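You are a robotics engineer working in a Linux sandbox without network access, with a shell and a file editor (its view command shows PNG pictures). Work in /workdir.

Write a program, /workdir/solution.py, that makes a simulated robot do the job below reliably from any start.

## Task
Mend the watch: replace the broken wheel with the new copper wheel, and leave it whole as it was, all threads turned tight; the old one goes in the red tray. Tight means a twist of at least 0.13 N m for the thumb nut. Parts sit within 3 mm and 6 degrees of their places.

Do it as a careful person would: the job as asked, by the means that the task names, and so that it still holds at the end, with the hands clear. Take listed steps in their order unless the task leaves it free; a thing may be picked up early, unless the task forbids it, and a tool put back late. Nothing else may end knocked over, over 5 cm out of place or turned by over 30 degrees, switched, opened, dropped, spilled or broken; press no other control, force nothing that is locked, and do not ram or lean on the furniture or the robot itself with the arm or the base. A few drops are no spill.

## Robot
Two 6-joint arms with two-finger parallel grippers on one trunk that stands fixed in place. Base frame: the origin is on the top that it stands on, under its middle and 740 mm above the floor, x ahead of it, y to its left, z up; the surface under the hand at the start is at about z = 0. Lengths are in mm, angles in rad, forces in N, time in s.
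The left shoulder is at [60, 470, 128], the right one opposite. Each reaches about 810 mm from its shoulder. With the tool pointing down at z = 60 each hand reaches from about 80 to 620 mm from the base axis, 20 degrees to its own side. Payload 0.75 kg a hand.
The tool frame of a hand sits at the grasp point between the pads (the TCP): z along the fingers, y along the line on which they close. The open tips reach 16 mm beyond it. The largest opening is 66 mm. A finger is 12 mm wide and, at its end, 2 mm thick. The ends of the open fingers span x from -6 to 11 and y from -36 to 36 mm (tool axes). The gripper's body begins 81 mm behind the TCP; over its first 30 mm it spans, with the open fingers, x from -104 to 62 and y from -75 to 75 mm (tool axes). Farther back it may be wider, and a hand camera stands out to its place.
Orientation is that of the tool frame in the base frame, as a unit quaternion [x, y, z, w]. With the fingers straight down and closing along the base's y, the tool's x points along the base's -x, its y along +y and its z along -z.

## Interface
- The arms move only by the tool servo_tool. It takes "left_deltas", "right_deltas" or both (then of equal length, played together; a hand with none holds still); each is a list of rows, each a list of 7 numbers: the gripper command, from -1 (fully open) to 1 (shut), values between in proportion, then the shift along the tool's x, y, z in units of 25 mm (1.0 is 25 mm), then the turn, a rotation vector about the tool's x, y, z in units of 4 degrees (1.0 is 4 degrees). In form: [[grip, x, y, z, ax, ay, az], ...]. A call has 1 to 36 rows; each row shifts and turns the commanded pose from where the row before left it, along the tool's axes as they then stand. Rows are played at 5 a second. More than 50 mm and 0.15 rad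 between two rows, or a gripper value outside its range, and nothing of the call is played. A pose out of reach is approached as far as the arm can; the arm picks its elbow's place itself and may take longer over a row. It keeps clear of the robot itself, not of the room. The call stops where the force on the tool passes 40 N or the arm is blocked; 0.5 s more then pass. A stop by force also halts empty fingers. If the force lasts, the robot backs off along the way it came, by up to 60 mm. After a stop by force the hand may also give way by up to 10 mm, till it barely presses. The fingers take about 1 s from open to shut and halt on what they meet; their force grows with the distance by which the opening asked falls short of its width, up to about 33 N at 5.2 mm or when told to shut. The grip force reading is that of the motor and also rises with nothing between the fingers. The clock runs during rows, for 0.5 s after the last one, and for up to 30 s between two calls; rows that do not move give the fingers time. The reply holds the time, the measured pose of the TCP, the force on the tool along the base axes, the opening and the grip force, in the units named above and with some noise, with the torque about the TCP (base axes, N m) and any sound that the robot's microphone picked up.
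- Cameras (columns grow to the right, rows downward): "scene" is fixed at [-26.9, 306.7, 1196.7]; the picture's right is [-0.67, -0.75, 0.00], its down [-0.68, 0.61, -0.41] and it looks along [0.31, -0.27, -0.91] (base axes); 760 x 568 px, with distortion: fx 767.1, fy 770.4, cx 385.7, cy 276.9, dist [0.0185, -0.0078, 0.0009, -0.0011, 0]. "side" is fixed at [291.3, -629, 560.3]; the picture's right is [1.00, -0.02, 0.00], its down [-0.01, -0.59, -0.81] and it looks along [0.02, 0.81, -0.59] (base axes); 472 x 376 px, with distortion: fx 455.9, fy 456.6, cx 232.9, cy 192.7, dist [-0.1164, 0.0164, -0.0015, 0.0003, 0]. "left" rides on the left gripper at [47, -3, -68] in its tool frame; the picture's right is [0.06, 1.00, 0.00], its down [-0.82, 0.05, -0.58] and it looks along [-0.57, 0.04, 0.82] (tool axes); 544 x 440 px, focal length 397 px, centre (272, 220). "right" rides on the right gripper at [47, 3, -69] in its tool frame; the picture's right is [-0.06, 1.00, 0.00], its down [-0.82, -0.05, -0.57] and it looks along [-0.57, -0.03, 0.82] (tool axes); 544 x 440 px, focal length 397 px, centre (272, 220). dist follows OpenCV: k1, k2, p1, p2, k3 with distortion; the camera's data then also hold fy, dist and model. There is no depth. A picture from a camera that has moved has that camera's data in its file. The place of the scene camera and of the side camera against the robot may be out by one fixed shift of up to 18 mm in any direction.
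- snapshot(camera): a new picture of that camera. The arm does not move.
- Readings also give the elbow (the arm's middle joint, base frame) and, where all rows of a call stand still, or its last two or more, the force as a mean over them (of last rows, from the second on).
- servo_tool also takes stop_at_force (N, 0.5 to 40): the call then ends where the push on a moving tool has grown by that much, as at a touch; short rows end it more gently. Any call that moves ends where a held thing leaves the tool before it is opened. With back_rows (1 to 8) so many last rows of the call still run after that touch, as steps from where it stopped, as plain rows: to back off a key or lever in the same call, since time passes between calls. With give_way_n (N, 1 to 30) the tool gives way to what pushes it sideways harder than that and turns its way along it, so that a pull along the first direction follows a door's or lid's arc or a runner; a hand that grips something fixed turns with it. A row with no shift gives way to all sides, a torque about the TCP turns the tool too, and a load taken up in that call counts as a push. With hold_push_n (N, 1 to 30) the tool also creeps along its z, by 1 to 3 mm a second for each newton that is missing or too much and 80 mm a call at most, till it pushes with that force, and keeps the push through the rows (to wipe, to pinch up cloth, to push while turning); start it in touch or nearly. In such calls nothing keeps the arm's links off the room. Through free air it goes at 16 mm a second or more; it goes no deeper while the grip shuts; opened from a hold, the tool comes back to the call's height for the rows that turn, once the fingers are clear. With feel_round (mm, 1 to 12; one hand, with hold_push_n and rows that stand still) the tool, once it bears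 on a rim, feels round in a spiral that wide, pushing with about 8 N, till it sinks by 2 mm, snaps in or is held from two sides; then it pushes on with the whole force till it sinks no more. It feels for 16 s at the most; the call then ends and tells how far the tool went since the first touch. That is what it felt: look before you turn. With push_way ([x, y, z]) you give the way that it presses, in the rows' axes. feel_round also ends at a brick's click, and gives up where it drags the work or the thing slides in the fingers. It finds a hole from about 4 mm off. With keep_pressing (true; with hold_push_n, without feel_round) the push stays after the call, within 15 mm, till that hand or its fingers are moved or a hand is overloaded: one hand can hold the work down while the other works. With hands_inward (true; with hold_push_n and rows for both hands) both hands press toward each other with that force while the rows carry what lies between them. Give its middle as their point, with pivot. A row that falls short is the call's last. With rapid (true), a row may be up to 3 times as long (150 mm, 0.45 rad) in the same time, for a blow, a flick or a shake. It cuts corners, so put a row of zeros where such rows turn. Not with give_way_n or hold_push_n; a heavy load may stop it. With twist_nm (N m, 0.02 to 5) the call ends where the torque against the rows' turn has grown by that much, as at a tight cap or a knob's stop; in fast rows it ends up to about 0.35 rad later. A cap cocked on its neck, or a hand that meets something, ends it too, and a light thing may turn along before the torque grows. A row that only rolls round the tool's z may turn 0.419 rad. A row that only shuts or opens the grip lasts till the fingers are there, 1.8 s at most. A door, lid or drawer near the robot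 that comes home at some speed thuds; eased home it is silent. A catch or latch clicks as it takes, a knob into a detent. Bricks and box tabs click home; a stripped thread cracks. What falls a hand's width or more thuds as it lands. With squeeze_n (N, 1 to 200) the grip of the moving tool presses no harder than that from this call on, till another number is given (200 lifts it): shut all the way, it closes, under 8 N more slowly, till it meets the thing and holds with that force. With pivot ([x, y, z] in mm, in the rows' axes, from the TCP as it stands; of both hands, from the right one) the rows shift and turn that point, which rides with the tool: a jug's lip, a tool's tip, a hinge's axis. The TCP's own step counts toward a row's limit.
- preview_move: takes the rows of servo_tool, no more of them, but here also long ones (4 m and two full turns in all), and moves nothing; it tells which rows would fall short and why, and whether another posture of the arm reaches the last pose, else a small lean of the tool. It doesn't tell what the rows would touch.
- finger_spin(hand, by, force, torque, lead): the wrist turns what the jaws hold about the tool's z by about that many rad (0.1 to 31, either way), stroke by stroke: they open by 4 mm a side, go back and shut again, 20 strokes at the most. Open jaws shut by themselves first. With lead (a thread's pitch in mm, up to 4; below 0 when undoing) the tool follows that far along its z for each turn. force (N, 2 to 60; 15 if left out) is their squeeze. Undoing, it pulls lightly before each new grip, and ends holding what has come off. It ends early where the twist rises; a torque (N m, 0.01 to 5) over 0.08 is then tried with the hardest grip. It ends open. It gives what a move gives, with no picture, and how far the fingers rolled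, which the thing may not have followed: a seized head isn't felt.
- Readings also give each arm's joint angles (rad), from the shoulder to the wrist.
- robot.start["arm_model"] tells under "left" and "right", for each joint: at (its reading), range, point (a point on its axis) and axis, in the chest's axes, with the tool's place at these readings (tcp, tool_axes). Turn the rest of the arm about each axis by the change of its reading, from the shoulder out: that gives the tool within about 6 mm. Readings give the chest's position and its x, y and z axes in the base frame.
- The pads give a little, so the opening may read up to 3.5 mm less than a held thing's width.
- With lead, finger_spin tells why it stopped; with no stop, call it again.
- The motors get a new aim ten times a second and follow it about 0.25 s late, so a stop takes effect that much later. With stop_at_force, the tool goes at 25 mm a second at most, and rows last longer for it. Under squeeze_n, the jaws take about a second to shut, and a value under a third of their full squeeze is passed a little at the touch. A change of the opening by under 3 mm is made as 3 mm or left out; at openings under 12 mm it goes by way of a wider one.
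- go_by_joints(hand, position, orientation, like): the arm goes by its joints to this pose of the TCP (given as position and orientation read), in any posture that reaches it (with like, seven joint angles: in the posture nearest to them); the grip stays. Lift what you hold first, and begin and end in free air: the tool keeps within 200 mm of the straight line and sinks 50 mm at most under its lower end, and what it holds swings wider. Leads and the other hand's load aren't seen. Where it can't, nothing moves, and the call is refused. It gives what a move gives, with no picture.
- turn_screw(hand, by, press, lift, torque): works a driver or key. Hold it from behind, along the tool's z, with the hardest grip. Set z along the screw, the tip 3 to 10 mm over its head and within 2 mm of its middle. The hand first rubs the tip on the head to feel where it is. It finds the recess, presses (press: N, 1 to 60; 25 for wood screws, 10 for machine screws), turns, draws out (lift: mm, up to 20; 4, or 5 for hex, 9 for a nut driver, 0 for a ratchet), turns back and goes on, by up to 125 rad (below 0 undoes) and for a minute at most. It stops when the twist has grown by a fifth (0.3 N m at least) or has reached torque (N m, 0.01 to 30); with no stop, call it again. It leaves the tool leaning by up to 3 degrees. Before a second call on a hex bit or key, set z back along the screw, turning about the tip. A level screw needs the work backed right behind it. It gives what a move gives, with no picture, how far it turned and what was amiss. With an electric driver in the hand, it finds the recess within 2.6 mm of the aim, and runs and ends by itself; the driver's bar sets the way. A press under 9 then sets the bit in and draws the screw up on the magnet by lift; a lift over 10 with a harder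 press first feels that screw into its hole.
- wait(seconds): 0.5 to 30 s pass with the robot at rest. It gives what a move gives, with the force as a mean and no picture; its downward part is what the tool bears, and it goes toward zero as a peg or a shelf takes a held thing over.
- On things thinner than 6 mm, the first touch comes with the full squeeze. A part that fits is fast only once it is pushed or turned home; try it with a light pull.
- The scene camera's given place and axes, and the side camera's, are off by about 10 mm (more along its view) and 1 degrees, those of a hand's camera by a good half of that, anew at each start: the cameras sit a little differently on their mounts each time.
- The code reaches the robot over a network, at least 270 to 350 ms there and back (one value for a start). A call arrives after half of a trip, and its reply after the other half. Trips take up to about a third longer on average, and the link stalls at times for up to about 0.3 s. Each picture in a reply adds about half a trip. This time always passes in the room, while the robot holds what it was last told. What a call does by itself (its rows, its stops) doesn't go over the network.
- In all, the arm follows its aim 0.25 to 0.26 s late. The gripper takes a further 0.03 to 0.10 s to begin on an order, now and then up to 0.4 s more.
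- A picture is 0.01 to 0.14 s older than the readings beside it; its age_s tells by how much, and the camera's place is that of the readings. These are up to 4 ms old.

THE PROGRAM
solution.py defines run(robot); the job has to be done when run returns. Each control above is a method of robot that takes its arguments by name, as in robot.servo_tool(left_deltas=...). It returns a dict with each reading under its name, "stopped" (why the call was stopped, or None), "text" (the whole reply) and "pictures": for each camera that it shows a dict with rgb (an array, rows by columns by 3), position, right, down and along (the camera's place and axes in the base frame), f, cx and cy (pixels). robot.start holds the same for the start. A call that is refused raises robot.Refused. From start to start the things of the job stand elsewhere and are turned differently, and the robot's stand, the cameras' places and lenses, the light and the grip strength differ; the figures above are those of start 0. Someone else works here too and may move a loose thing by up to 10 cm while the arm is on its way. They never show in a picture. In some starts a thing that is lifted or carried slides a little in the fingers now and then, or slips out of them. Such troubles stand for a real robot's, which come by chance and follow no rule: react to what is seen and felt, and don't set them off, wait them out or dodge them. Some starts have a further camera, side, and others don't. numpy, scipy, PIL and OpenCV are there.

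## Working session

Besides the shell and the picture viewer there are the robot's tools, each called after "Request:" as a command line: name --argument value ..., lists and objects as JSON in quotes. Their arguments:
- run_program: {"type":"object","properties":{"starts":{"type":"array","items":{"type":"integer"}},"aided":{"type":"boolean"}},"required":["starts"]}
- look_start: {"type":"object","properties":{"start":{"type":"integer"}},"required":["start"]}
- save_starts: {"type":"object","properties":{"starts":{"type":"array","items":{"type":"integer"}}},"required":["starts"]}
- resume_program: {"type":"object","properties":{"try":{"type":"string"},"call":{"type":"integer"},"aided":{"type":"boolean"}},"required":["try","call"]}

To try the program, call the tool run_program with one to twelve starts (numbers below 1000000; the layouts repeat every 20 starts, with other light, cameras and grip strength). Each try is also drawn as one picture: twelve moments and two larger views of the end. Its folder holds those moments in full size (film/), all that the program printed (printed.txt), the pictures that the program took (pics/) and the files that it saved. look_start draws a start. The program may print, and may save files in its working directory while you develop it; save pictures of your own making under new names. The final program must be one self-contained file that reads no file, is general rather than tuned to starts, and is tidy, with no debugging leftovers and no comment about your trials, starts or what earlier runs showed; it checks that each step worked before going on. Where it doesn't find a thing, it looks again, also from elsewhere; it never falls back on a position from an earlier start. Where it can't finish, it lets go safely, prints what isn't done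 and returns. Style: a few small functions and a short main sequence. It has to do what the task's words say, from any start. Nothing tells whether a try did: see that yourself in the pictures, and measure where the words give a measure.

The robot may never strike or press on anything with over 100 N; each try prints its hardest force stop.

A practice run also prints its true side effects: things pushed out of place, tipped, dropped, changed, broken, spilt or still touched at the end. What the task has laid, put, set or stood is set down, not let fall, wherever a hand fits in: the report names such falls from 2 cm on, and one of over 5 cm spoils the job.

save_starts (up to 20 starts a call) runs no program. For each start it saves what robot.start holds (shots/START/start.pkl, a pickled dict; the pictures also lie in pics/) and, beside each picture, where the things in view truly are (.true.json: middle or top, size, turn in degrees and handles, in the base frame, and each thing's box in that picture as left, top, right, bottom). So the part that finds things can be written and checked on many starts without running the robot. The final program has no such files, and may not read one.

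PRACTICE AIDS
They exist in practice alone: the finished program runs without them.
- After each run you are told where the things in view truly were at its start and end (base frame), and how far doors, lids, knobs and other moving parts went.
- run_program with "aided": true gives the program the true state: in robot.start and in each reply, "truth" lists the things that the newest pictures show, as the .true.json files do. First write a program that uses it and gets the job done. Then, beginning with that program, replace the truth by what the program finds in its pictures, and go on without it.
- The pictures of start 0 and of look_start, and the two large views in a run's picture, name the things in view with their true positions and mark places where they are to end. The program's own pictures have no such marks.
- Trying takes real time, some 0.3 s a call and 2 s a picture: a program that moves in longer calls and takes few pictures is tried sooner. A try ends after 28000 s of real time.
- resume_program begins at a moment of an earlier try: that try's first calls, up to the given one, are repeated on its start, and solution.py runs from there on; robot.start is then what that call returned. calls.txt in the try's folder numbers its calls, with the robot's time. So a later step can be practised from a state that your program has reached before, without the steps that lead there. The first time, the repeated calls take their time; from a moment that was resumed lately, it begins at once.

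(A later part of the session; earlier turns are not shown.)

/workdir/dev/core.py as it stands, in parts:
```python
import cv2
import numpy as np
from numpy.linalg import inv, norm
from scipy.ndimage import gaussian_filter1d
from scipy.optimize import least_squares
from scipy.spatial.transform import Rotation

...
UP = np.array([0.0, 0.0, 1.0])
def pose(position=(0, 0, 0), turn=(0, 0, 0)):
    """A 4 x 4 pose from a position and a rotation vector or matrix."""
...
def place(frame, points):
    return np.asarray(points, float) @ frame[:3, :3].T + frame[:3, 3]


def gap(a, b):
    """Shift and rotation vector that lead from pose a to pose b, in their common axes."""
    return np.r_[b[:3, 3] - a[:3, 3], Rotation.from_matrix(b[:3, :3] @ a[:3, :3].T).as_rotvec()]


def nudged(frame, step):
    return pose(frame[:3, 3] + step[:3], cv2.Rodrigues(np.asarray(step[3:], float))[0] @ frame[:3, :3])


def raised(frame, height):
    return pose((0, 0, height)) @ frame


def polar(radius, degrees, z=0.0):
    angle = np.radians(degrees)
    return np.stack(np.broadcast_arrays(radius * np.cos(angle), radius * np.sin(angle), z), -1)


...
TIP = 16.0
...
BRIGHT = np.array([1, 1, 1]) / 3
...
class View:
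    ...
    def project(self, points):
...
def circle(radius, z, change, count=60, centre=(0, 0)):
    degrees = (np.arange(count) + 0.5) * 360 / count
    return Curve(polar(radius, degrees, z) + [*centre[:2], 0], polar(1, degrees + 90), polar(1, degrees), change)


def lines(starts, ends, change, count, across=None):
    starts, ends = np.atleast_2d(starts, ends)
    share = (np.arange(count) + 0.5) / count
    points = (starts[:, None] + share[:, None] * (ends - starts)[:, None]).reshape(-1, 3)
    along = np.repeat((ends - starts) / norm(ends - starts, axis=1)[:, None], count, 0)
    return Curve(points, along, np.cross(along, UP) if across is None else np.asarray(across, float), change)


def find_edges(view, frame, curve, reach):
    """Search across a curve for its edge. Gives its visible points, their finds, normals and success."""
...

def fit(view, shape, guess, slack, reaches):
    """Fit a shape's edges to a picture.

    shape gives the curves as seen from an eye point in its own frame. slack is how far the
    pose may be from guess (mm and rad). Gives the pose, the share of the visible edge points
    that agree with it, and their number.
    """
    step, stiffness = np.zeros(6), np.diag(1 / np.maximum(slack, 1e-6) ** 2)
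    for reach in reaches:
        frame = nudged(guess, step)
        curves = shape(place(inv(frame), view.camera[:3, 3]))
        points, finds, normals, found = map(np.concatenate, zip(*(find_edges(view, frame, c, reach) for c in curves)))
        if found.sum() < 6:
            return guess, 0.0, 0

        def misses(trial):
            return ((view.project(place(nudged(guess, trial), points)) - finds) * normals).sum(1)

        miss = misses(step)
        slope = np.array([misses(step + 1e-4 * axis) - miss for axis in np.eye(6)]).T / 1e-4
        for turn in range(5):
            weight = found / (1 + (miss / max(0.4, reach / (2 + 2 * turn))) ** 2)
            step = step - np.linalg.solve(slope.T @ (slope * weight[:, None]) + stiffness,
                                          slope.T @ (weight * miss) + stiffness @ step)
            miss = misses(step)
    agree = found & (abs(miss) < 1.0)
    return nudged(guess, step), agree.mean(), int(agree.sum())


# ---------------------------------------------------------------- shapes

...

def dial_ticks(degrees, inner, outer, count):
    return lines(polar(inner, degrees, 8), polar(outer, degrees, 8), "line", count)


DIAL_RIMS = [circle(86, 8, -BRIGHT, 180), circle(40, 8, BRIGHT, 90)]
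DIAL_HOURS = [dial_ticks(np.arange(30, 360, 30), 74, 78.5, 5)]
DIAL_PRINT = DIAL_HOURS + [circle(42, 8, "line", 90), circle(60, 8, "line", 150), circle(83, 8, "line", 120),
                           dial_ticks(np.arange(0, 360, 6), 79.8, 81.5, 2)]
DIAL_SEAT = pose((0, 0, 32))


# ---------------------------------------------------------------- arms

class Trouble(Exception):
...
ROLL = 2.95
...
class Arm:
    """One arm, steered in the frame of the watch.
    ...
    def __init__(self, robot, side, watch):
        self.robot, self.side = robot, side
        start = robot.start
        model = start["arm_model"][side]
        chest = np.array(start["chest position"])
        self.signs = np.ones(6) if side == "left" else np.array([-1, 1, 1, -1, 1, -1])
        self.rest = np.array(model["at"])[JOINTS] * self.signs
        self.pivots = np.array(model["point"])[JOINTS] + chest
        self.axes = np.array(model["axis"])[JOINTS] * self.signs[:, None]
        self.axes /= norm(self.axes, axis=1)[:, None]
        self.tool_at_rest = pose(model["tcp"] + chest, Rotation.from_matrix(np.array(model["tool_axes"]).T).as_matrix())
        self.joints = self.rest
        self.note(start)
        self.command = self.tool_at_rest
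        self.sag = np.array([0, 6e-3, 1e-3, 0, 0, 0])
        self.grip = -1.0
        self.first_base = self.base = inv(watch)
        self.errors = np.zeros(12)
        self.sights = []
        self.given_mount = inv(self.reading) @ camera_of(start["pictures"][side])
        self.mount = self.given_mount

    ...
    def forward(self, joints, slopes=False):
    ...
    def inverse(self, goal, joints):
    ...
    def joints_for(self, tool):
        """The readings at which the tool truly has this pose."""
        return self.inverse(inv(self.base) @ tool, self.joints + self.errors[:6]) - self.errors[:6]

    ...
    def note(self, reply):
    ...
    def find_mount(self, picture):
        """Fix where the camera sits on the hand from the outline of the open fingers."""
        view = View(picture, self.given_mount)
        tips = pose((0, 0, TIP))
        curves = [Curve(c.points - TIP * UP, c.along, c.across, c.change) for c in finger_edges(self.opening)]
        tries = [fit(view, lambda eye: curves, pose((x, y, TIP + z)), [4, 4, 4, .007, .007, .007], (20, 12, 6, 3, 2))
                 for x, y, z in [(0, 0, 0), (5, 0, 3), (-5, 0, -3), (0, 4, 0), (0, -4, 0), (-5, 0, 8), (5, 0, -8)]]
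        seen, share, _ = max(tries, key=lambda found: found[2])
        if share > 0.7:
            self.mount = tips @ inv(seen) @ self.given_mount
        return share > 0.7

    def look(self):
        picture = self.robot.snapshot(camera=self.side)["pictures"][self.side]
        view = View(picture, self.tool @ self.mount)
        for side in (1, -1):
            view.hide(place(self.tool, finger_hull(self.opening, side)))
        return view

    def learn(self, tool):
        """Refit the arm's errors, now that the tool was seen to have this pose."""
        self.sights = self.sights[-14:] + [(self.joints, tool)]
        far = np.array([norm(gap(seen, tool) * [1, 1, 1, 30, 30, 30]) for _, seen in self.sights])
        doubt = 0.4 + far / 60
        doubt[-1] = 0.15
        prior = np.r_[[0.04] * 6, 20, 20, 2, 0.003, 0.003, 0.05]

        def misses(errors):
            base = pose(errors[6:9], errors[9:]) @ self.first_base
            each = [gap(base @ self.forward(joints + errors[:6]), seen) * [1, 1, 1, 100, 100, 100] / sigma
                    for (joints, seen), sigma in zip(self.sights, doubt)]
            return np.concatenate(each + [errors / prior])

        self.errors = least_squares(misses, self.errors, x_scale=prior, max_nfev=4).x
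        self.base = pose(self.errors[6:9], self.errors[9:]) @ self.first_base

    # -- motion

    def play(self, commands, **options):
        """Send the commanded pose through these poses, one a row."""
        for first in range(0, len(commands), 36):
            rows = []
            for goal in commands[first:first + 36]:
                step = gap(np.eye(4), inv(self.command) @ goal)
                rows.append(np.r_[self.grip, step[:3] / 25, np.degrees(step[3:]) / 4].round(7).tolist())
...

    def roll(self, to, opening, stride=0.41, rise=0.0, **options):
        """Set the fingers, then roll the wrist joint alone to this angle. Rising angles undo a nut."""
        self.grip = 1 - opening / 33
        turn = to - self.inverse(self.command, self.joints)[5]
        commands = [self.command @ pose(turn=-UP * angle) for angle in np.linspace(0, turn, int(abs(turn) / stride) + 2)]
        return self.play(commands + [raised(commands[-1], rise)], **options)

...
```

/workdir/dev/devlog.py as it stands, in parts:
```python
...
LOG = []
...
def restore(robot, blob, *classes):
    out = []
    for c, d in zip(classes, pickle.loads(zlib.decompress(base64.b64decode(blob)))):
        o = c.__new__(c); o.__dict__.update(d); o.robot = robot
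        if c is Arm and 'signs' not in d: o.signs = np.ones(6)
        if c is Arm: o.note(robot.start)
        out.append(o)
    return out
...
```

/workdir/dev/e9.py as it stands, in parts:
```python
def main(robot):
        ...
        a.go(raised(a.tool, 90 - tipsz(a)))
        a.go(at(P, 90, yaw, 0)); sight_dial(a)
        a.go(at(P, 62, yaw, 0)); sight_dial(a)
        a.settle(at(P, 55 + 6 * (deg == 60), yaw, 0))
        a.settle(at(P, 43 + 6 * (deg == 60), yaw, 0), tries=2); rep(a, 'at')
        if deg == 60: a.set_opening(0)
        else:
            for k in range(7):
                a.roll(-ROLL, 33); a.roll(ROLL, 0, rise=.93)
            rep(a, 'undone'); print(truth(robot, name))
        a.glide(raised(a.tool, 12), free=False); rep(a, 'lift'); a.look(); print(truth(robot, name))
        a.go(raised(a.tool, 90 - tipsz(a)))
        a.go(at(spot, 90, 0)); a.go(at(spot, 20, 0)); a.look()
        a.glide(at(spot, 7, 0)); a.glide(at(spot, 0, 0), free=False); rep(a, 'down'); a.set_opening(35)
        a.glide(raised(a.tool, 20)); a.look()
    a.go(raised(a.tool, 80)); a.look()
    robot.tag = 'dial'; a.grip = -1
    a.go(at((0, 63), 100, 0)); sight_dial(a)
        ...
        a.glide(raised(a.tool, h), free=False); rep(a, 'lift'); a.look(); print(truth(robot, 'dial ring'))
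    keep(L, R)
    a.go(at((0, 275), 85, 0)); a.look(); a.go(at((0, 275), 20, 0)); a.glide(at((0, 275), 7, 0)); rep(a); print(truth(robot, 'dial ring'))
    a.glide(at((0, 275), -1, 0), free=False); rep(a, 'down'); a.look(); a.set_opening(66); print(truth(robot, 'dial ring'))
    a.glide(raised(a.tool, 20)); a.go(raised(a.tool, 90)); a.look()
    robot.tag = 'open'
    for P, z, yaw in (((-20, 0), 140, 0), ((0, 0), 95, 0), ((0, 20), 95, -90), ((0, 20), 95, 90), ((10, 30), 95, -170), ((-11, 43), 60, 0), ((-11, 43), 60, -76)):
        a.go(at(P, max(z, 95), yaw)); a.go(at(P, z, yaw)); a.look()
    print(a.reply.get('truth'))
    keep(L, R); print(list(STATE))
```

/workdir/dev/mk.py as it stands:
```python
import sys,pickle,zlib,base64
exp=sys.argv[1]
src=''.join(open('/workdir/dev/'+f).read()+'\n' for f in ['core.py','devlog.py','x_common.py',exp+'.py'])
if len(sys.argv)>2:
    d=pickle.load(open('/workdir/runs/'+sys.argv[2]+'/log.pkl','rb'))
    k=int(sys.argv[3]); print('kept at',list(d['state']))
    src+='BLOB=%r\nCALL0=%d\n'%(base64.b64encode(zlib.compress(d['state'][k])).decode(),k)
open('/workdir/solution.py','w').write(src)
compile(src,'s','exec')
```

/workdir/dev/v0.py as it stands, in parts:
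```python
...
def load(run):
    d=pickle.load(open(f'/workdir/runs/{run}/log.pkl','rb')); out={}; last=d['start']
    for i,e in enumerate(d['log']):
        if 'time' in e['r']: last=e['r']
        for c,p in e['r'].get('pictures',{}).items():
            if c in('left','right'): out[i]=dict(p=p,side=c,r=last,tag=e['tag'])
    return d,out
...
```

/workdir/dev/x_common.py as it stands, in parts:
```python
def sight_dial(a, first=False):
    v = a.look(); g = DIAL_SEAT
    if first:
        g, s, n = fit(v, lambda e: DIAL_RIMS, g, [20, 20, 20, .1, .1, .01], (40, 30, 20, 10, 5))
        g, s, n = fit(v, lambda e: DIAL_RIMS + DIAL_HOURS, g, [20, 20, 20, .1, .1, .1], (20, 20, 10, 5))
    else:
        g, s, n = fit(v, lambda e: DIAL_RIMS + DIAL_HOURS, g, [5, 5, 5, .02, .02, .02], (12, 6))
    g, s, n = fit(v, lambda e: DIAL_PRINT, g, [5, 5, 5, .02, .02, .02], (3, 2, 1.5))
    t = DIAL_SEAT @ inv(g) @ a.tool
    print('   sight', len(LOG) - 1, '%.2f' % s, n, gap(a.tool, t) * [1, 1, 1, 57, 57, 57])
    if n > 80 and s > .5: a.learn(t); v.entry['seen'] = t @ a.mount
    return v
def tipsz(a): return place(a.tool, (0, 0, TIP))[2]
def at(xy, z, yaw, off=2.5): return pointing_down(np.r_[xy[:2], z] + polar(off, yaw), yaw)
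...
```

View /workdir/v/s.png

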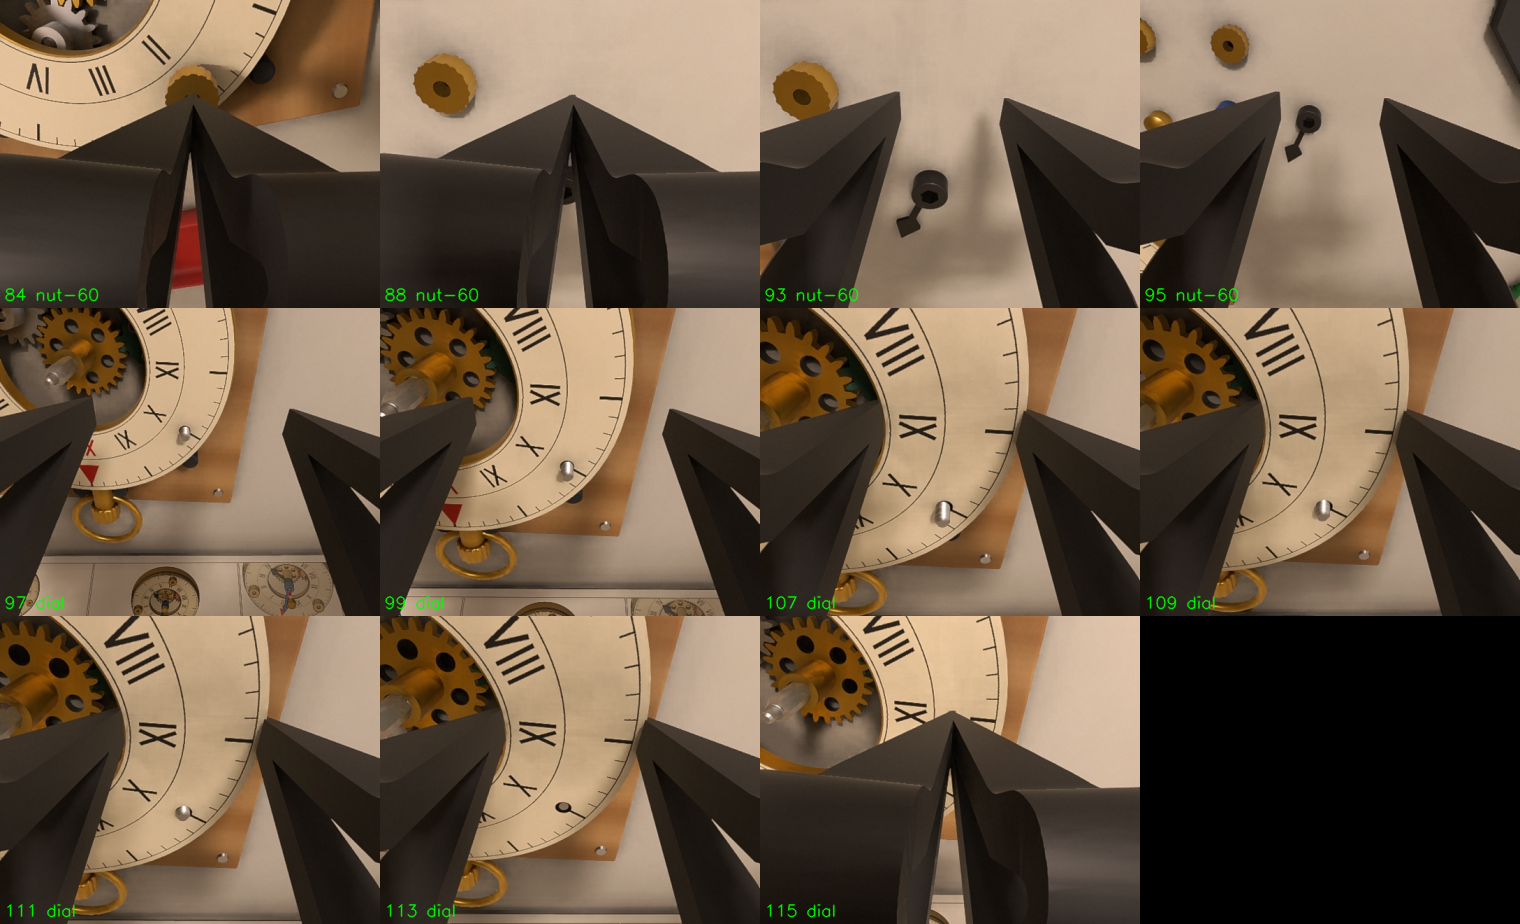

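```bash
cd /workdir; cat > dev/an3.py <<'EOF'
import sys,pickle; sys.path.insert(0,'/workdir/dev')
from core import *
np.set_printoptions(linewidth=220, suppress=True, precision=2)
class R: pass
def table(runs,side='left'):
    rows=[]; a=None
    for run,upto in runs:
        d=pickle.load(open(f'runs/{run}/log.pkl','rb'))
        if a is None: R.start=d['start']; a=Arm(R,side,np.eye(4)); cmd=a.command; seg=0
        for e in d['log'][:upto]:
            if e['name']!='servo_tool' or side+'_deltas' not in e['kw']: continue
            for r in e['kw'][side+'_deltas']: cmd=cmd@pose(np.array(r[1:4])*25,np.radians(np.array(r[4:])*4))
            a.note(e['r'])
            if e['r']['stopped']: cmd=a.reading; seg+=1; continue
            q=a.joints; J=a.forward(q,True)[1]
            tau=J.T@np.r_[np.array(e['r'][side+'_contact_force'])/1000,e['r'][side+'_wrist_torque']]
            rows.append(np.r_[q,a.inverse(cmd,q)-q,tau,seg,a.reading[2,3],a.opening])
    return np.array(rows)
if __name__=='__main__':
  for runs in ([('009_start0',92),('010_start0',999),('012_start0',999)],[('008_start0',999)],[('005_start7',999)],[('005_start0',999)]):
    try: T=table(runs)
    except Exception as ex: print(runs,ex); continue
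    for seg in np.unique(T[:,18]):
        t=T[T[:,18]==seg]
        if len(t)<12: continue
        q=t[:,:6]; print(runs[0],seg,len(t))
        up=np.sin(q[:,1]+.1); fo=np.sin(q[:,1]+q[:,2])
        for j in range(6):
            X=np.c_[t[:,12+j],np.ones(len(t))]
            if j==1: X=np.c_[X,up,fo]
            if j==2: X=np.c_[X,fo]
            if j in(3,4): X=np.c_[X,np.sin(q[:,5]),np.cos(q[:,5])]
            c=np.linalg.lstsq(X,t[:,6+j]*1e3,rcond=None)[0]; print('  j',j,c,'res %.1f'%np.std(X@c-t[:,6+j]*1e3),'sd %.1f'%np.std(t[:,6+j]*1e3), 'tau sd %.2f'%np.std(t[:,12+j]))
EOF
python3 dev/an3.py
```

```text
('009_start0', 92) 0.0 135
  j 0 [ 0.19 -1.87] res 2.1 sd 2.1 tau sd 0.25
  j 1 [ -1.85  54.84   1.96 -63.34] res 5.0 sd 7.0 tau sd 1.22
  j 2 [-1.5  -2.97  6.39] res 4.4 sd 4.9 tau sd 1.53
  j 3 [0.96 5.19 0.75 0.91] res 1.8 sd 2.0 tau sd 0.10
  j 4 [-1.5  -5.2   1.55  0.23] res 5.3 sd 5.5 tau sd 0.85
  j 5 [-68.41   1.04] res 5.5 sd 5.9 tau sd 0.03
('009_start0', 92) 1.0 74
  j 0 [-1.62  0.34] res 1.9 sd 1.9 tau sd 0.27
  j 1 [ -2.75  21.76 -16.56 -18.73] res 4.9 sd 7.8 tau sd 0.94
  j 2 [ -0.7  -46.53  50.75] res 9.1 sd 9.9 tau sd 1.34
  j 3 [-2.36  1.18  5.07  0.07] res 2.7 sd 3.9 tau sd 0.11
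  j 4 [-1.76  1.42  0.41  2.24] res 5.9 sd 6.2 tau sd 0.87
  j 5 [-68.89   1.32] res 4.8 sd 5.4 tau sd 0.04
('009_start0', 92) 2.0 21
  j 0 [ 0.33 -0.55] res 2.5 sd 2.5 tau sd 0.21
  j 1 [ -2.1  -15.18 -10.19  27.29] res 5.3 sd 6.3 tau sd 1.10
  j 2 [ -3.93   4.79 -15.07] res 4.7 sd 7.6 tau sd 1.43
  j 3 [ -2.62  20.02  -1.37 -33.07] res 2.1 sd 5.1 tau sd 0.14
  j 4 [  1.36  16.17  -1.55 -14.13] res 3.9 sd 4.5 tau sd 0.88
  j 5 [-11.52  -4.51] res 5.0 sd 5.1 tau sd 0.05
('009_start0', 92) 3.0 21
  j 0 [-4.72  1.56] res 3.0 sd 3.1 tau sd 0.17
  j 1 [ -7.66   2.25 -10.26  -2.59] res 9.2 sd 11.9 tau sd 0.95
  j 2 [-3.27 -1.34  0.4 ] res 2.9 sd 6.5 tau sd 1.77
  j 3 [ 5.69  0.66 -0.42 -5.05] res 4.8 sd 5.6 tau sd 0.10
  j 4 [ 2.69 -0.39  1.19  0.05] res 2.4 sd 4.4 tau sd 1.21
  j 5 [-118.26    2.75] res 5.2 sd 6.1 tau sd 0.03
('008_start0', 999) 0.0 36
  j 0 [ 0.79 -1.68] res 1.3 sd 1.3 tau sd 0.22
  j 1 [  3.68 -32.95 -14.12  30.69] res 3.9 sd 4.3 tau sd 0.48
  j 2 [ -1.96 -33.12  34.92] res 3.5 sd 4.3 tau sd 1.29
  j 3 [   -0.9   2437.73 -2134.3  -1175.22] res 1.7 sd 2.5 tau sd 0.09
  j 4 [    0.27 -1573.53  1391.32   742.06] res 2.8 sd 2.8 tau sd 0.77
  j 5 [-13.89  -1.35] res 2.3 sd 2.4 tau sd 0.02
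('005_start7', 999) 0.0 46
  j 0 [-0.    0.92] res 1.8 sd 1.8 tau sd 0.22
  j 1 [  -0.35  317.57   19.91 -337.55] res 3.7 sd 4.0 tau sd 0.58
  j 2 [  -1.2  -468.18  473.77] res 4.3 sd 5.5 tau sd 1.36
  j 3 [ -1.34  59.08 -43.56 -35.75] res 1.7 sd 1.8 tau sd 0.10
  j 4 [  -0.3  -312.15  247.28  192.18] res 4.1 sd 4.2 tau sd 0.74
  j 5 [-38.94   1.28] res 2.8 sd 3.0 tau sd 0.03
('005_start0', 999) 0.0 46
  j 0 [ 0.88 -1.45] res 2.0 sd 2.0 tau sd 0.23
  j 1 [  -0.11  305.38   17.69 -323.37] res 5.0 sd 5.3 tau sd 0.63
  j 2 [  -2.71 -376.68  379.81] res 4.1 sd 6.3 tau sd 1.37
  j 3 [  -1.59 -116.85  109.17   62.27] res 1.9 sd 2.2 tau sd 0.10
  j 4 [   0.7   203.25 -167.42 -116.83] res 3.8 sd 3.9 tau sd 0.75
  j 5 [-41.61  -1.88] res 2.4 sd 2.6 tau sd 0.02
```

```bash
cd /workdir; cat > dev/an4.py <<'EOF'
import sys,pickle; sys.path.insert(0,'/workdir/dev')
from core import *
np.set_printoptions(linewidth=220, suppress=True, precision=1)
class R: pass
def table(runs,side='left'):
    rows=[]; a=None
    for run,upto in runs:
        d=pickle.load(open(f'runs/{run}/log.pkl','rb'))
        if a is None: R.start=d['start']; a=Arm(R,side,np.eye(4)); cmd=a.command; seg=0
        for e in d['log'][:upto]:
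            if e['name']!='servo_tool' or side+'_deltas' not in e['kw']: continue
            cs=[]
            for r in e['kw'][side+'_deltas']: cmd=cmd@pose(np.array(r[1:4])*25,np.radians(np.array(r[4:])*4)); cs.append(cmd)
            q0=a.joints; a.note(e['r']); q=a.joints
            if e['r']['stopped']: cmd=a.reading; seg+=1; continue
            if 'glide' in e['stack'][1:3] and ('settle' in e['stack'] or 'glide2' in e['stack']):
                rows.append(np.r_[q,(a.inverse(cs[-2],q)-q)*1e3,(q-q0)*1e3,seg,norm((a.reading[:3,3]-a.pivots[0])[:2])])
    return np.array(rows)
if __name__=='__main__':
    T=table([('009_start0',92),('010_start0',999),('012_start0',999)])
    for t in T: print(int(t[18]),int(t[19]),' '.join('%6.1f%s'%(t[6+j],'+' if t[12+j]>1.5 else '-' if t[12+j]<-1.5 else ' ') for j in range(6)))
EOF
python3 dev/an4.py
```

```text
0 488   -1.1-   -1.0+   12.5+    9.1-   -9.0-   -3.7 
0 489    2.4+  -27.2    13.8+    7.4+   -6.2-   -2.4 
0 486   -2.4   -22.2-   10.8+    4.1+   -6.9+   -0.4-
0 489   -0.0    -0.5+    1.7-    1.8-   -9.7-   -0.1 
0 486    0.0     7.0+    0.2+    5.9+   -0.8-   -0.2 
0 488   -0.2     3.6+    0.6-    5.8-   -3.5+   -0.3 
0 487   -3.9     7.6+   10.5+    6.4   -10.5-   -5.3 
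0 488   -3.9     5.5+   14.3+    4.3+  -12.1-    1.1-
0 488   -1.6   -19.1    12.4+    1.3    -8.1-    0.8 
0 488   -6.0-    6.3+   14.1+    2.7-  -16.0-   -0.7 
0 490   -4.4-  -20.9    16.2     2.9   -11.3-    1.1-
0 489   -0.8+  -22.6-   16.7+    5.5    -9.6+    2.0 
0 489   -6.4   -24.7    13.6+    6.3    -5.3-    3.2 
0 488   -5.6     4.5+   15.2+    7.6   -11.7-   -0.4+
0 487   -3.3     4.7     8.9+    8.5+   -8.0-   -3.2-
0 458   -5.6-  -10.1-   17.0+    2.4-  -13.0-    0.4-
0 457   -7.1   -10.7    13.1+    1.4    -8.4-    3.3-
0 456   -5.2-  -11.7     6.4     1.7    -4.6+    5.2-
0 457   -2.0   -12.0     9.6+    5.9    -8.0-    7.1+
0 456    0.7     9.3+   10.6+    3.5+  -12.5-    2.5+
0 460    0.3   -15.5     4.6-    1.4   -11.1-    5.1-
0 456   -3.6-  -15.1-    7.6+    6.1-   -2.7-   -1.9+
0 458   -0.4+  -15.5     2.8-    6.1+   -1.9+    1.3-
0 456   -3.1-  -14.2-   10.3+    0.8-   -7.6-    4.0-
0 456   -0.0+    9.4    -3.8-    3.8    -3.7+   -0.1+
1 454    2.9    12.0+   -1.2+   -4.1    -1.1-    4.2-
1 457    0.3     0.4    -4.5-   -2.4     2.4+    4.0 
1 456    0.3    -0.2     2.8+   -4.9     0.4-    4.3 
1 455    0.3    -0.3   -12.1-   -2.8     8.4+    5.6 
1 455    0.6     8.8+    4.0+   -6.6    -2.4-    5.8 
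1 456    2.4   -13.9-   -2.5    -6.2     0.9+    4.6 
1 451   -3.4    10.1+    1.5+    3.4     1.0-   -0.3 
1 451   -1.3-  -15.5    -3.5-    3.4    -1.2+    1.4-
1 451    3.3   -15.9-    3.9+    5.0-   -0.5-   -1.9+
1 450    1.1   -15.0-   -9.7-    6.6+    4.4+   -0.3-
1 451    1.3+    7.2+    7.4+    5.3-   -5.9-   -3.2+
1 559   -5.6   -22.9     9.9+    3.4    -2.1-    0.8+
1 558   -2.3-  -28.0    11.4+    0.0+   -5.3     6.2-
1 558    1.7+  -27.9-    6.7+   -3.3    -1.9-    3.0+
1 560   -1.9-  -31.6     9.1-   -1.8-   -7.6+    1.9-
1 558    0.9+  -29.3-   20.1+    2.1    -9.2-    2.2 
1 558   -5.1   -29.7    21.8     3.1   -11.8     2.1 
2 432   -2.2    14.6+    1.6+   -6.7    -2.5-    2.1 
2 436   -2.3    -8.6-   -9.0-   -3.9-    2.6-    0.3+
2 432   -2.0    -6.7-   -3.3+   -0.2+   11.2+   -0.5 
2 435    0.2    12.2+   -7.9-   -4.5-    1.2+   -3.7+
2 433    0.6    17.1+   -0.6+    3.5     1.6-   -4.6 
2 433    0.2    18.4   -17.5     2.7+    7.0    -2.5-
```

```bash
cd /workdir; python3 - <<'EOF'
s=open('dev/core.py').read()
s=s.replace('import cv2\n','from collections import namedtuple\n\nimport cv2\n',1).replace('from scipy.optimize import least_squares\n','')
a=s.index('def fit(view'); b=s.index('# ---------------------------------------------------------------- shapes')
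s=s[:a]+'''Fit = namedtuple("Fit", "pose share count doubt")


def spread(*sigmas):
    return np.diag(np.hstack(sigmas) ** 2.0)


def fit(view, shape, guess, doubt, reaches):
    """Fit a shape's edges to a picture.

    shape gives the curves as seen from an eye point in its own frame. doubt is the covariance
    of guess (mm and rad). Gives the pose, the share of the visible edge points that agree
    with it, their number, and the doubt that is left.
    """
    step, stiffness = np.zeros(6), inv(doubt)
    for reach in reaches:
        frame = nudged(guess, step)
        curves = shape(place(inv(frame), view.camera[:3, 3]))
        points, finds, normals, found = map(np.concatenate, zip(*(find_edges(view, frame, c, reach) for c in curves)))
        if found.sum() < 6:
            return Fit(guess, 0.0, 0, doubt)

        def misses(trial):
            return ((view.project(place(nudged(guess, trial), points)) - finds) * normals).sum(1)

        miss = misses(step)
        slope = np.array([misses(step + 1e-4 * axis) - miss for axis in np.eye(6)]).T / 1e-4
        for turn in range(5):
            weight = found / (1 + (miss / max(0.4, reach / (2 + 2 * turn))) ** 2)
            left = inv(slope.T @ (slope * weight[:, None]) + stiffness)
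            step = step - left @ (slope.T @ (weight * miss) + stiffness @ step)
            miss = misses(step)
    agree = found & (abs(miss) < 1.0)
    return Fit(nudged(guess, step), agree.mean(), int(agree.sum()), left)


'''+s[b:]
s=s.replace('''        self.first_base = self.base = inv(watch)
        self.errors = np.zeros(12)
        self.sights = []
''','''        self.base = inv(watch)
        self.offsets = np.zeros(6)
        self.doubt = spread([0.035] * 6, 15, 15, 2, 0.003, 0.003, 0.04, [0.008] * 3)
''')
s=s.replace('self.errors[:6]','self.offsets')
s=s.replace('''pose((x, y, TIP + z)), [4, 4, 4, .007, .007, .007], (20''','''pose((x, y, TIP + z)), spread([4] * 3, [.007] * 3), (20''')
s=s.replace('seen, share, _ = max(tries, key=lambda found: found[2])','seen, share = max(tries, key=lambda found: found.count)[:2]')
a=s.index('    def learn(self'); b=s.index('    # -- motion')
s=s[:a]+'''    def corrected(self, change):
        """Joint offsets, base and camera mount after this change of them."""
        about_tips = pose((0, 0, TIP), change[12:]) @ pose((0, 0, -TIP))
        return self.offsets + change[:6], pose(change[6:9], change[9:12]) @ self.base, about_tips @ self.mount

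    def sight(self, view, stages, least=60):
        """Find the watch in a view, by stages of (shape, reaches), and correct the arm's errors by it."""
        def apparent(change):
            offsets, base, mount = self.corrected(change)
            return gap(np.eye(4), view.camera @ inv(base @ self.forward(self.joints + offsets) @ mount))

        doubt = self.doubt + spread([0.001] * 6, 0.7, 0.7, 0.1, 0, 0, 0.004, [0] * 3)
        slope = np.array([apparent(1e-5 * axis) for axis in np.eye(15)]).T / 1e-5
        expected = slope @ doubt @ slope.T
        seen = fit(view, stages, np.eye(4), expected)
        if seen.count < least or seen.share < 0.5:
            return False
        gain = doubt @ slope.T @ inv(expected)
        self.doubt = doubt - gain @ (expected - seen.doubt) @ gain.T
        change = np.zeros(15)
        for _ in range(3):
            change += gain @ (gap(np.eye(4), seen.pose) - apparent(change))
        self.offsets, self.base, self.mount = self.corrected(change)
        view.camera = self.tool @ self.mount
        return True

'''+s[b:]
# staged fit
s=s.replace('def fit(view, shape, guess, doubt, reaches):','def fit(view, stages, guess, doubt):')
s=s.replace('''    shape gives the curves as seen from an eye point in its own frame. doubt is the covariance
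    of guess (mm and rad).''','''    Each stage is a shape and the reach of its search in pixels. A shape gives its curves as seen
    from an eye point in its own frame. doubt is the covariance of guess (mm and rad).''')
s=s.replace('    for reach in reaches:\n        frame = nudged','    for shape, reach in stages:\n        frame = nudged')
s=s.replace('''fit(view, lambda eye: curves, pose((x, y, TIP + z)), spread([4] * 3, [.007] * 3), (20, 12, 6, 3, 2))''','''fit(view, staged(curves, 20, 12, 6, 3, 2), pose((x, y, TIP + z)), spread([4] * 3, [.007] * 3))''')
s=s.replace('''def fit(view, stages''','''def staged(shape, *reaches):
    return [(shape if callable(shape) else lambda eye: shape, reach) for reach in reaches]


def fit(view, stages''')
a=s.index('def dial_ticks'); b=s.index('# ---------------------------------------------------------------- arms')
s=s[:a]+'''def dial_ticks(degrees, inner, outer, count):
    return lines(polar(inner, degrees, 40), polar(outer, degrees, 40), "line", count)


DIAL_RIMS = [circle(86, 40, -BRIGHT, 180), circle(40, 40, BRIGHT, 90)]
DIAL_HOURS = [dial_ticks(np.arange(30, 360, 30), 74, 78.5, 5)]
DIAL_PRINT = DIAL_HOURS + [circle(42, 40, "line", 90), circle(60, 40, "line", 150), circle(83, 40, "line", 120),
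                           dial_ticks(np.arange(0, 360, 6), 79.8, 81.5, 2)]
DIAL_NEAR = staged(DIAL_RIMS + DIAL_HOURS, 12, 6) + staged(DIAL_PRINT, 3, 2, 1.5)
DIAL_FAR = staged(DIAL_RIMS, 40, 30, 20, 10) + staged(DIAL_RIMS + DIAL_HOURS, 20, 20) + DIAL_NEAR


'''+s[b:]
s=s.replace('''    def roll(self, to, opening, stride=0.41, rise=0.0, **options):
        """Set the fingers, then roll the wrist joint alone to this angle. Rising angles undo a nut."""''','''    def roll(self, to, opening, stride=0.41, shift=(0, 0, 0), **options):
        """Set the fingers, roll the wrist joint alone to this angle (rising undoes a nut), then shift."""''')
s=s.replace('[raised(commands[-1], rise)]','[pose(shift) @ commands[-1]]')
open('dev/core.py','w').write(s)
s=open('dev/x_common.py').read()
s='''def sight_dial(a, first=False):
    v = a.look(); t = a.tool
    ok = a.sight(v, DIAL_FAR if first else DIAL_NEAR)
    print('   sight', len(LOG) - 1, ok, gap(t, a.tool) * [1, 1, 1, 57, 57, 57]); v.entry['seen'] = v.camera.copy() if ok else None
    return v
'''+s[s.index('def tipsz'):]
open('dev/x_common.py','w').write(s)
s=open('dev/devlog.py').read()
s=s.replace("        if c is Arm: o.note","        if c is Arm and 'offsets' not in d: o.offsets = o.errors[:6]; o.doubt = spread([.005] * 6, 2, 2, 1, .003, .003, .01, [.008] * 3)\n        if c is Arm: o.note")
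open('dev/devlog.py','w').write(s)
s=open('dev/e9.py').read()
s=s.replace('''                a.roll(-ROLL, 33); a.roll(ROLL, 0, rise=.93)
''','''                a.roll(-ROLL, 33); miss = a.base[:3, :3].T @ (P + UP * (43 + .93 * k) - place(a.tool, TIP * UP)); print('   miss', miss)
                a.play([pose(.7 * miss) @ a.command]); a.roll(ROLL, 0, shift=.93 * UP)
''')
s=s.replace("    print(a.reply.get('truth'))\n","")
open('dev/e9.py','w').write(s)
EOF
python3 dev/mk.py e9 010_start0 173
cat > dev/t7.py <<'EOF'
import sys,pickle; sys.path.insert(0,'/workdir/dev')
from core import *
np.set_printoptions(linewidth=220, suppress=True, precision=2)
class Replay:
    def __init__(s,d): s.start=d['start']
    def snapshot(s,camera):
        p=dict(s.e['r']['pictures'][camera]); p['rgb']=cv2.imdecode(np.frombuffer(p['rgb'],np.uint8),1); return {'pictures':{camera:p}}
a=None; first=True
for run,upto in [('009_start0',92),('010_start0',999),('012_start0',100)]:
    d=pickle.load(open(f'runs/{run}/log.pkl','rb'))
    if a is None: R=Replay(d); a=Arm(R,'left',pose((318,60,0))); a.find_mount(R.start['pictures']['left']); m0=a.mount
    for i,e in enumerate(d['log'][:upto]):
        if e['name']!='snapshot': a.note(e['r']); continue
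        if 'sight_dial' not in e['stack']: continue
        R.e=e; v=a.look(); t=a.tool; ok=a.sight(v,DIAL_FAR if first else DIAL_NEAR); first=False
        print(run[:3],i,ok,gap(t,a.tool)*[1,1,1,57,57,57],np.degrees(a.offsets),np.degrees(gap(m0,a.mount)[3:]),a.base[:3,3])
EOF
python3 dev/t7.py
```

```text
kept at [169, 173]
009 2 True [-3.8   0.19  1.32 -2.04  2.9   2.9 ] [-0.95 -0.13  0.02  3.53 -0.17  0.74] [ 0.11  0.15 -0.04] [-317.26  -61.94    0.1 ]
009 4 True [ 0.47 -0.79  0.17 -0.16  0.15 -0.  ] [-0.69 -0.08 -0.13  3.76 -0.1   1.43] [-0.02 -0.03 -0.07] [-315.35  -58.2    -0.11]
009 6 True [0.07 0.03 0.14 0.05 0.02 0.01] [-0.7  -0.08 -0.14  3.75 -0.05  1.46] [-0.02 -0.08 -0.08] [-315.32  -58.21   -0.03]
009 8 True [-0.14  0.15 -0.53  0.02  0.02  0.01] [-0.68  0.32 -0.66  3.75  0.09  1.47] [ 0.01 -0.08 -0.08] [-316.24  -56.6     0.23]
009 20 True [-0.24  0.02  0.41 -0.05 -0.04 -0.07] [-0.65  0.23 -0.59  3.74  0.04  1.48] [ 0.02 -0.08 -0.08] [-316.25  -56.27    0.28]
009 34 True [ 0.19  0.08 -0.29  0.02  0.02  0.  ] [-0.65  0.24 -0.54  3.75  0.03  1.49] [ 0.02 -0.08 -0.08] [-316.04  -56.26    0.27]
009 43 True [-0.08  0.46  0.33 -0.03 -0.03  0.06] [-0.65  0.18 -0.5   3.74 -0.01  1.5 ] [ 0.02 -0.08 -0.08] [-316.01  -56.09    0.33]
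009 57 True [-0.18  0.    0.01  0.02 -0.02 -0.1 ] [-0.63  0.17 -0.49  3.72 -0.    1.52] [ 0.04 -0.07 -0.08] [-316.12  -55.56    0.29]
009 69 True [ 0.46 -0.36  0.21 -0.01 -0.04  0.13] [-0.64  0.14 -0.49  3.7   0.    1.57] [ 0.04 -0.06 -0.08] [-315.77  -56.41    0.22]
009 83 True [ 0.6   0.27 -0.37  0.03  0.01 -0.  ] [-0.62 -0.04 -0.13  3.69 -0.15  1.67] [ 0.05 -0.06 -0.09] [-314.65  -56.58    0.22]
009 85 True [-0.79 -0.73  0.33 -0.02 -0.02 -0.09] [-0.61 -0.36  0.33  3.7  -0.31  1.69] [ 0.06 -0.06 -0.09] [-314.49  -57.84    0.21]
012 2 True [ 0.41 -0.47 -0.13  0.02  0.01 -0.08] [-0.59 -0.39  0.45  3.7  -0.39  1.75] [ 0.06 -0.06 -0.09] [-314.09  -57.62    0.47]
012 4 True [-0.09 -0.56 -0.25 -0.    0.01 -0.  ] [-0.61 -0.33  0.37  3.7  -0.36  1.73] [ 0.06 -0.06 -0.09] [-314.46  -58.11    0.3 ]
012 25 True [ 0.61 -0.02  0.48 -0.02 -0.03  0.06] [-0.62 -0.42  0.43  3.62 -0.34  1.72] [ 0.04 -0.07 -0.09] [-314.04  -59.      0.63]
012 27 True [ 0.14 -0.13 -0.04  0.    0.02 -0.04] [-0.62 -0.41  0.41  3.63 -0.32  1.71] [ 0.04 -0.07 -0.09] [-313.93  -58.91    0.58]
012 60 True [-0.87  3.26 -0.65 -0.06 -0.03  0.22] [-0.68  0.21 -0.76  3.62  0.23  1.52] [ 0.04 -0.03 -0.08] [-316.06  -56.99   -0.2 ]
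012 62 True [ 0.11 -0.21 -0.09 -0.05 -0.03 -0.06] [-0.67  0.25 -0.81  3.62  0.19  1.52] [ 0.04 -0.03 -0.08] [-316.05  -56.62   -0.23]
012 97 True [-0.04 -0.76 -0.49  0.06  0.06 -0.1 ] [-0.67  0.3  -0.86  3.61  0.32  1.49] [ 0.04 -0.02 -0.08] [-316.12  -57.21   -0.61]
012 99 True [-0.02  0.28  0.09  0.04  0.02 -0.02] [-0.66  0.32 -0.86  3.61  0.34  1.5 ] [ 0.04 -0.01 -0.08] [-316.08  -56.86   -0.38]
```

Request:
resume_program --try "010_start0" --call 173 --aided true

```text
start 0: the program ran to its end; ended at 761 s after 156 calls; force stops 0; side effects: none; picture: runs/013_start0/film.png
truly, at the start (base frame, mm): brass centre wheel middle [318.0, 60.0, 27.0], turned -90.0 degrees; copper wheel middle [145.0, -134.0, 9.0], turned -156.0 degrees; small steel wheel middle [298.0, 25.0, 21.0], turned 71.0 degrees; dial ring middle [318.0, 60.0, 36.0], turned -90.0 degrees; short hour hand middle [309.0, 44.0, 46.0], turned 150.0 degrees; long minute hand middle [343.0, 60.0, 56.0], turned -90.0 degrees; thumb nut middle [354.0, -2.0, 45.0], turned -90.0 degrees; thumb nut middle [354.0, 122.0, 45.0], turned -90.0 degrees; thumb nut middle [246.0, 60.0, 45.0], turned -90.0 degrees; centre cap middle [318.0, 60.0, 68.0], turned -90.0 degrees; broken wheel middle [307.0, 103.0, 21.0], turned -66.0 degrees; watch scrap top [321.0, -151.0, 4.0], turned 2.0 degrees; watch case middle [358.0, 60.0, 38.0], turned -90.0 degrees; red tray middle [321.0, -151.0, 10.0], turned 2.0 degrees; leaflet middle [621.0, 91.0, 133.0], turned -87.0 degrees; green plug middle [407.0, 518.0, 6.0], turned -90.0 degrees
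truly, at the end (base frame, mm): brass centre wheel middle [317.0, 60.0, 27.0], turned -90.0 degrees; copper wheel middle [145.0, -134.0, 9.0], turned -156.0 degrees; small steel wheel middle [297.0, 25.0, 21.0], turned 71.0 degrees; dial pillar middle [353.0, -3.0, 22.0], turned -90.0 degrees; dial pillar middle [353.0, 122.0, 22.0], turned -90.0 degrees; dial pillar middle [245.0, 61.0, 22.0], turned -90.0 degrees; dial ring middle [323.0, 271.0, 4.0], turned -90.0 degrees; short hour hand middle [188.0, 253.0, 5.0], turned -111.0 degrees; long minute hand middle [195.0, 201.0, 5.0], turned -90.0 degrees; thumb nut middle [129.0, 262.0, 5.0], turned -5.0 degrees; thumb nut middle [121.0, 158.0, 5.0], turned 15.0 degrees; thumb nut middle [119.0, 211.0, 5.0], turned 2.0 degrees; centre cap middle [180.0, 150.0, 6.0], turned -90.0 degrees; broken wheel middle [306.0, 102.0, 21.0], turned -66.0 degrees; watch scrap top [321.0, -151.0, 4.0], turned 2.0 degrees; watch case middle [357.0, 60.0, 38.0], turned -90.0 degrees
-3.68 -2.11] F [-2.3, 9.4, 9.2] Tz 0.01 o 19.8 33.3 
   sight 64 True [-0.32  2.91 -0.77  0.03 -0.05  0.43]
   sight 66 True [ 0.19  0.01  0.12 -0.05 -0.03  0.01]
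246 at l t561 tips [ 34.94 -60.94  39.79] lean [0.4  0.15] yaw 90.0 cmd- [ 1.86 -0.4   8.34] F [-1.7, 4.1, -2.9] Tz 0.0 o 34.8 0.0 
   miss [ 0.72 -0.37  1.2 ]
   miss [-0.69 -0.23 -1.5 ]
   miss [ 0.21 -0.13 -1.06]
   miss [-0.2   0.11 -0.73]
   miss [-0.69  1.1  -3.54]
   miss [ 0.78 -0.77  0.3 ]
   miss [-0.23  0.36 -1.74]
267 undone l t631 tips [ 36.32 -62.58  50.32] lean [-0.54 -0.41] yaw 111.2 cmd- [ 0.59  1.05 -0.61] F [-1.9, 3.2, 0.1] Tz -0.03 o 19.7 33.5 
[([353.0, -2.0, 51.0], 106.0, 0), ([121.0, 158.0, 5.0], 15.0, 0), ([119.0, 211.0, 5.0], 2.0, 0)]
268 lift l t634 tips [ 37.01 -63.95  63.67] lean [-0.69 -0.42] yaw 110.5 cmd- [0.58 1.81 5.45] F [4.4, -5.5, 0.9] Tz 0.0 o 19.7 33.3 
[([353.0, -4.0, 64.0], 106.0, 1), ([121.0, 158.0, 5.0], 15.0, 0), ([119.0, 211.0, 5.0], 2.0, 0)]
275 down l t650 tips [-190.64  202.02    4.34] lean [-0.99 -0.57] yaw 0.2 cmd- [-7.55 -3.32 -2.27] F [0.2, 3.9, 12.8] Tz 0.04 o 19.7 32.7 
   sight 108 True [ 0.61 -1.01 -0.06  0.    0.01  0.06]
   sight 110 True [ 0.24 -0.07  0.09  0.03  0.01  0.  ]
288 at l t677 tips [ 2.36 63.05 33.86] lean [0.01 0.2 ] yaw -0.0 cmd- [-1.05 -0.69  4.34] F [0.9, -0.5, -2.2] Tz -0.03 o 65.7 0.1 
289 shut l t679 tips [ 2.35 63.05 33.95] lean [0.01 0.18] yaw -0.1 cmd- [-1.05 -0.69  4.24] F [2.0, -4.4, -0.6] Tz 0.02 o 44.6 33.0 
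291 lift l t682 tips [ 2.55 62.57 39.86] lean [-0.04  0.17] yaw -0.2 cmd- [-1.35 -0.09  4.32] F [0.7, -3.3, -2.3] Tz 0.0 o 44.6 33.2 
[([317.0, 60.0, 42.0], -90.0, 0)]
293 lift l t686 tips [ 2.88 61.91 47.18] lean [-0.01  0.21] yaw -0.2 cmd- [-1.51  0.15  4.92] F [5.9, -7.8, -1.5] Tz 0.03 o 44.6 33.1 
[([317.0, 60.0, 49.0], -90.0, 0)]
295 lift l t690 tips [ 3.07 61.52 57.97] lean [0.03 0.27] yaw -0.2 cmd- [-1.48  0.    5.41] F [4.0, -5.5, -0.5] Tz 0.0 o 44.6 32.9 
[([318.0, 59.0, 60.0], -90.0, 0)]
297 lift l t694 tips [ 3.15 61.43 79.3 ] lean [0.11 0.3 ] yaw -0.2 cmd- [-1.44 -0.19  4.85] F [-3.6, 5.1, -2.8] Tz -0.02 o 44.6 32.5 
[([318.0, 59.0, 81.0], -90.0, 0)]
302  l t704 tips [  5.91 273.8    7.25] lean [-0.53 -0.14] yaw 0.1 cmd- [-3.75  0.38  2.57] F [-1.8, 0.6, -0.9] Tz -0.05 o 44.6 33.3 
[([322.0, 271.0, 9.0], -90.0, 1)]
303 down l t707 tips [  6.91 274.     2.32] lean [-0.27 -0.32] yaw 0.4 cmd- [-6.34  0.82 -0.66] F [4.3, -1.8, 4.5] Tz 0.08 o 44.6 32.6 
[([323.0, 271.0, 4.0], -90.0, 0)]
[288, 298, 329]
```

```bash
cd /workdir; python3 dev/sheet.py runs/013_start0; python3 dev/sheet.py runs/013_start0 122:160 3 1
```

```text
2:nut60 4:nut60 12:nut60 16:nut60 21:nut60 24:nut180 26:nut180 52:nut180 56:nut180 61:nut180 64:nut-60 66:nut-60 95:nut-60 99:nut-60 104:nut-60 106:nut-60 108:dial 110:dial 116:dial 118:dial 120:dial 122:dial 124:dial 126:dial 130:dial 134:dial 137:open 140:open 143:open 146:open 149:open 152:open 155:open
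```

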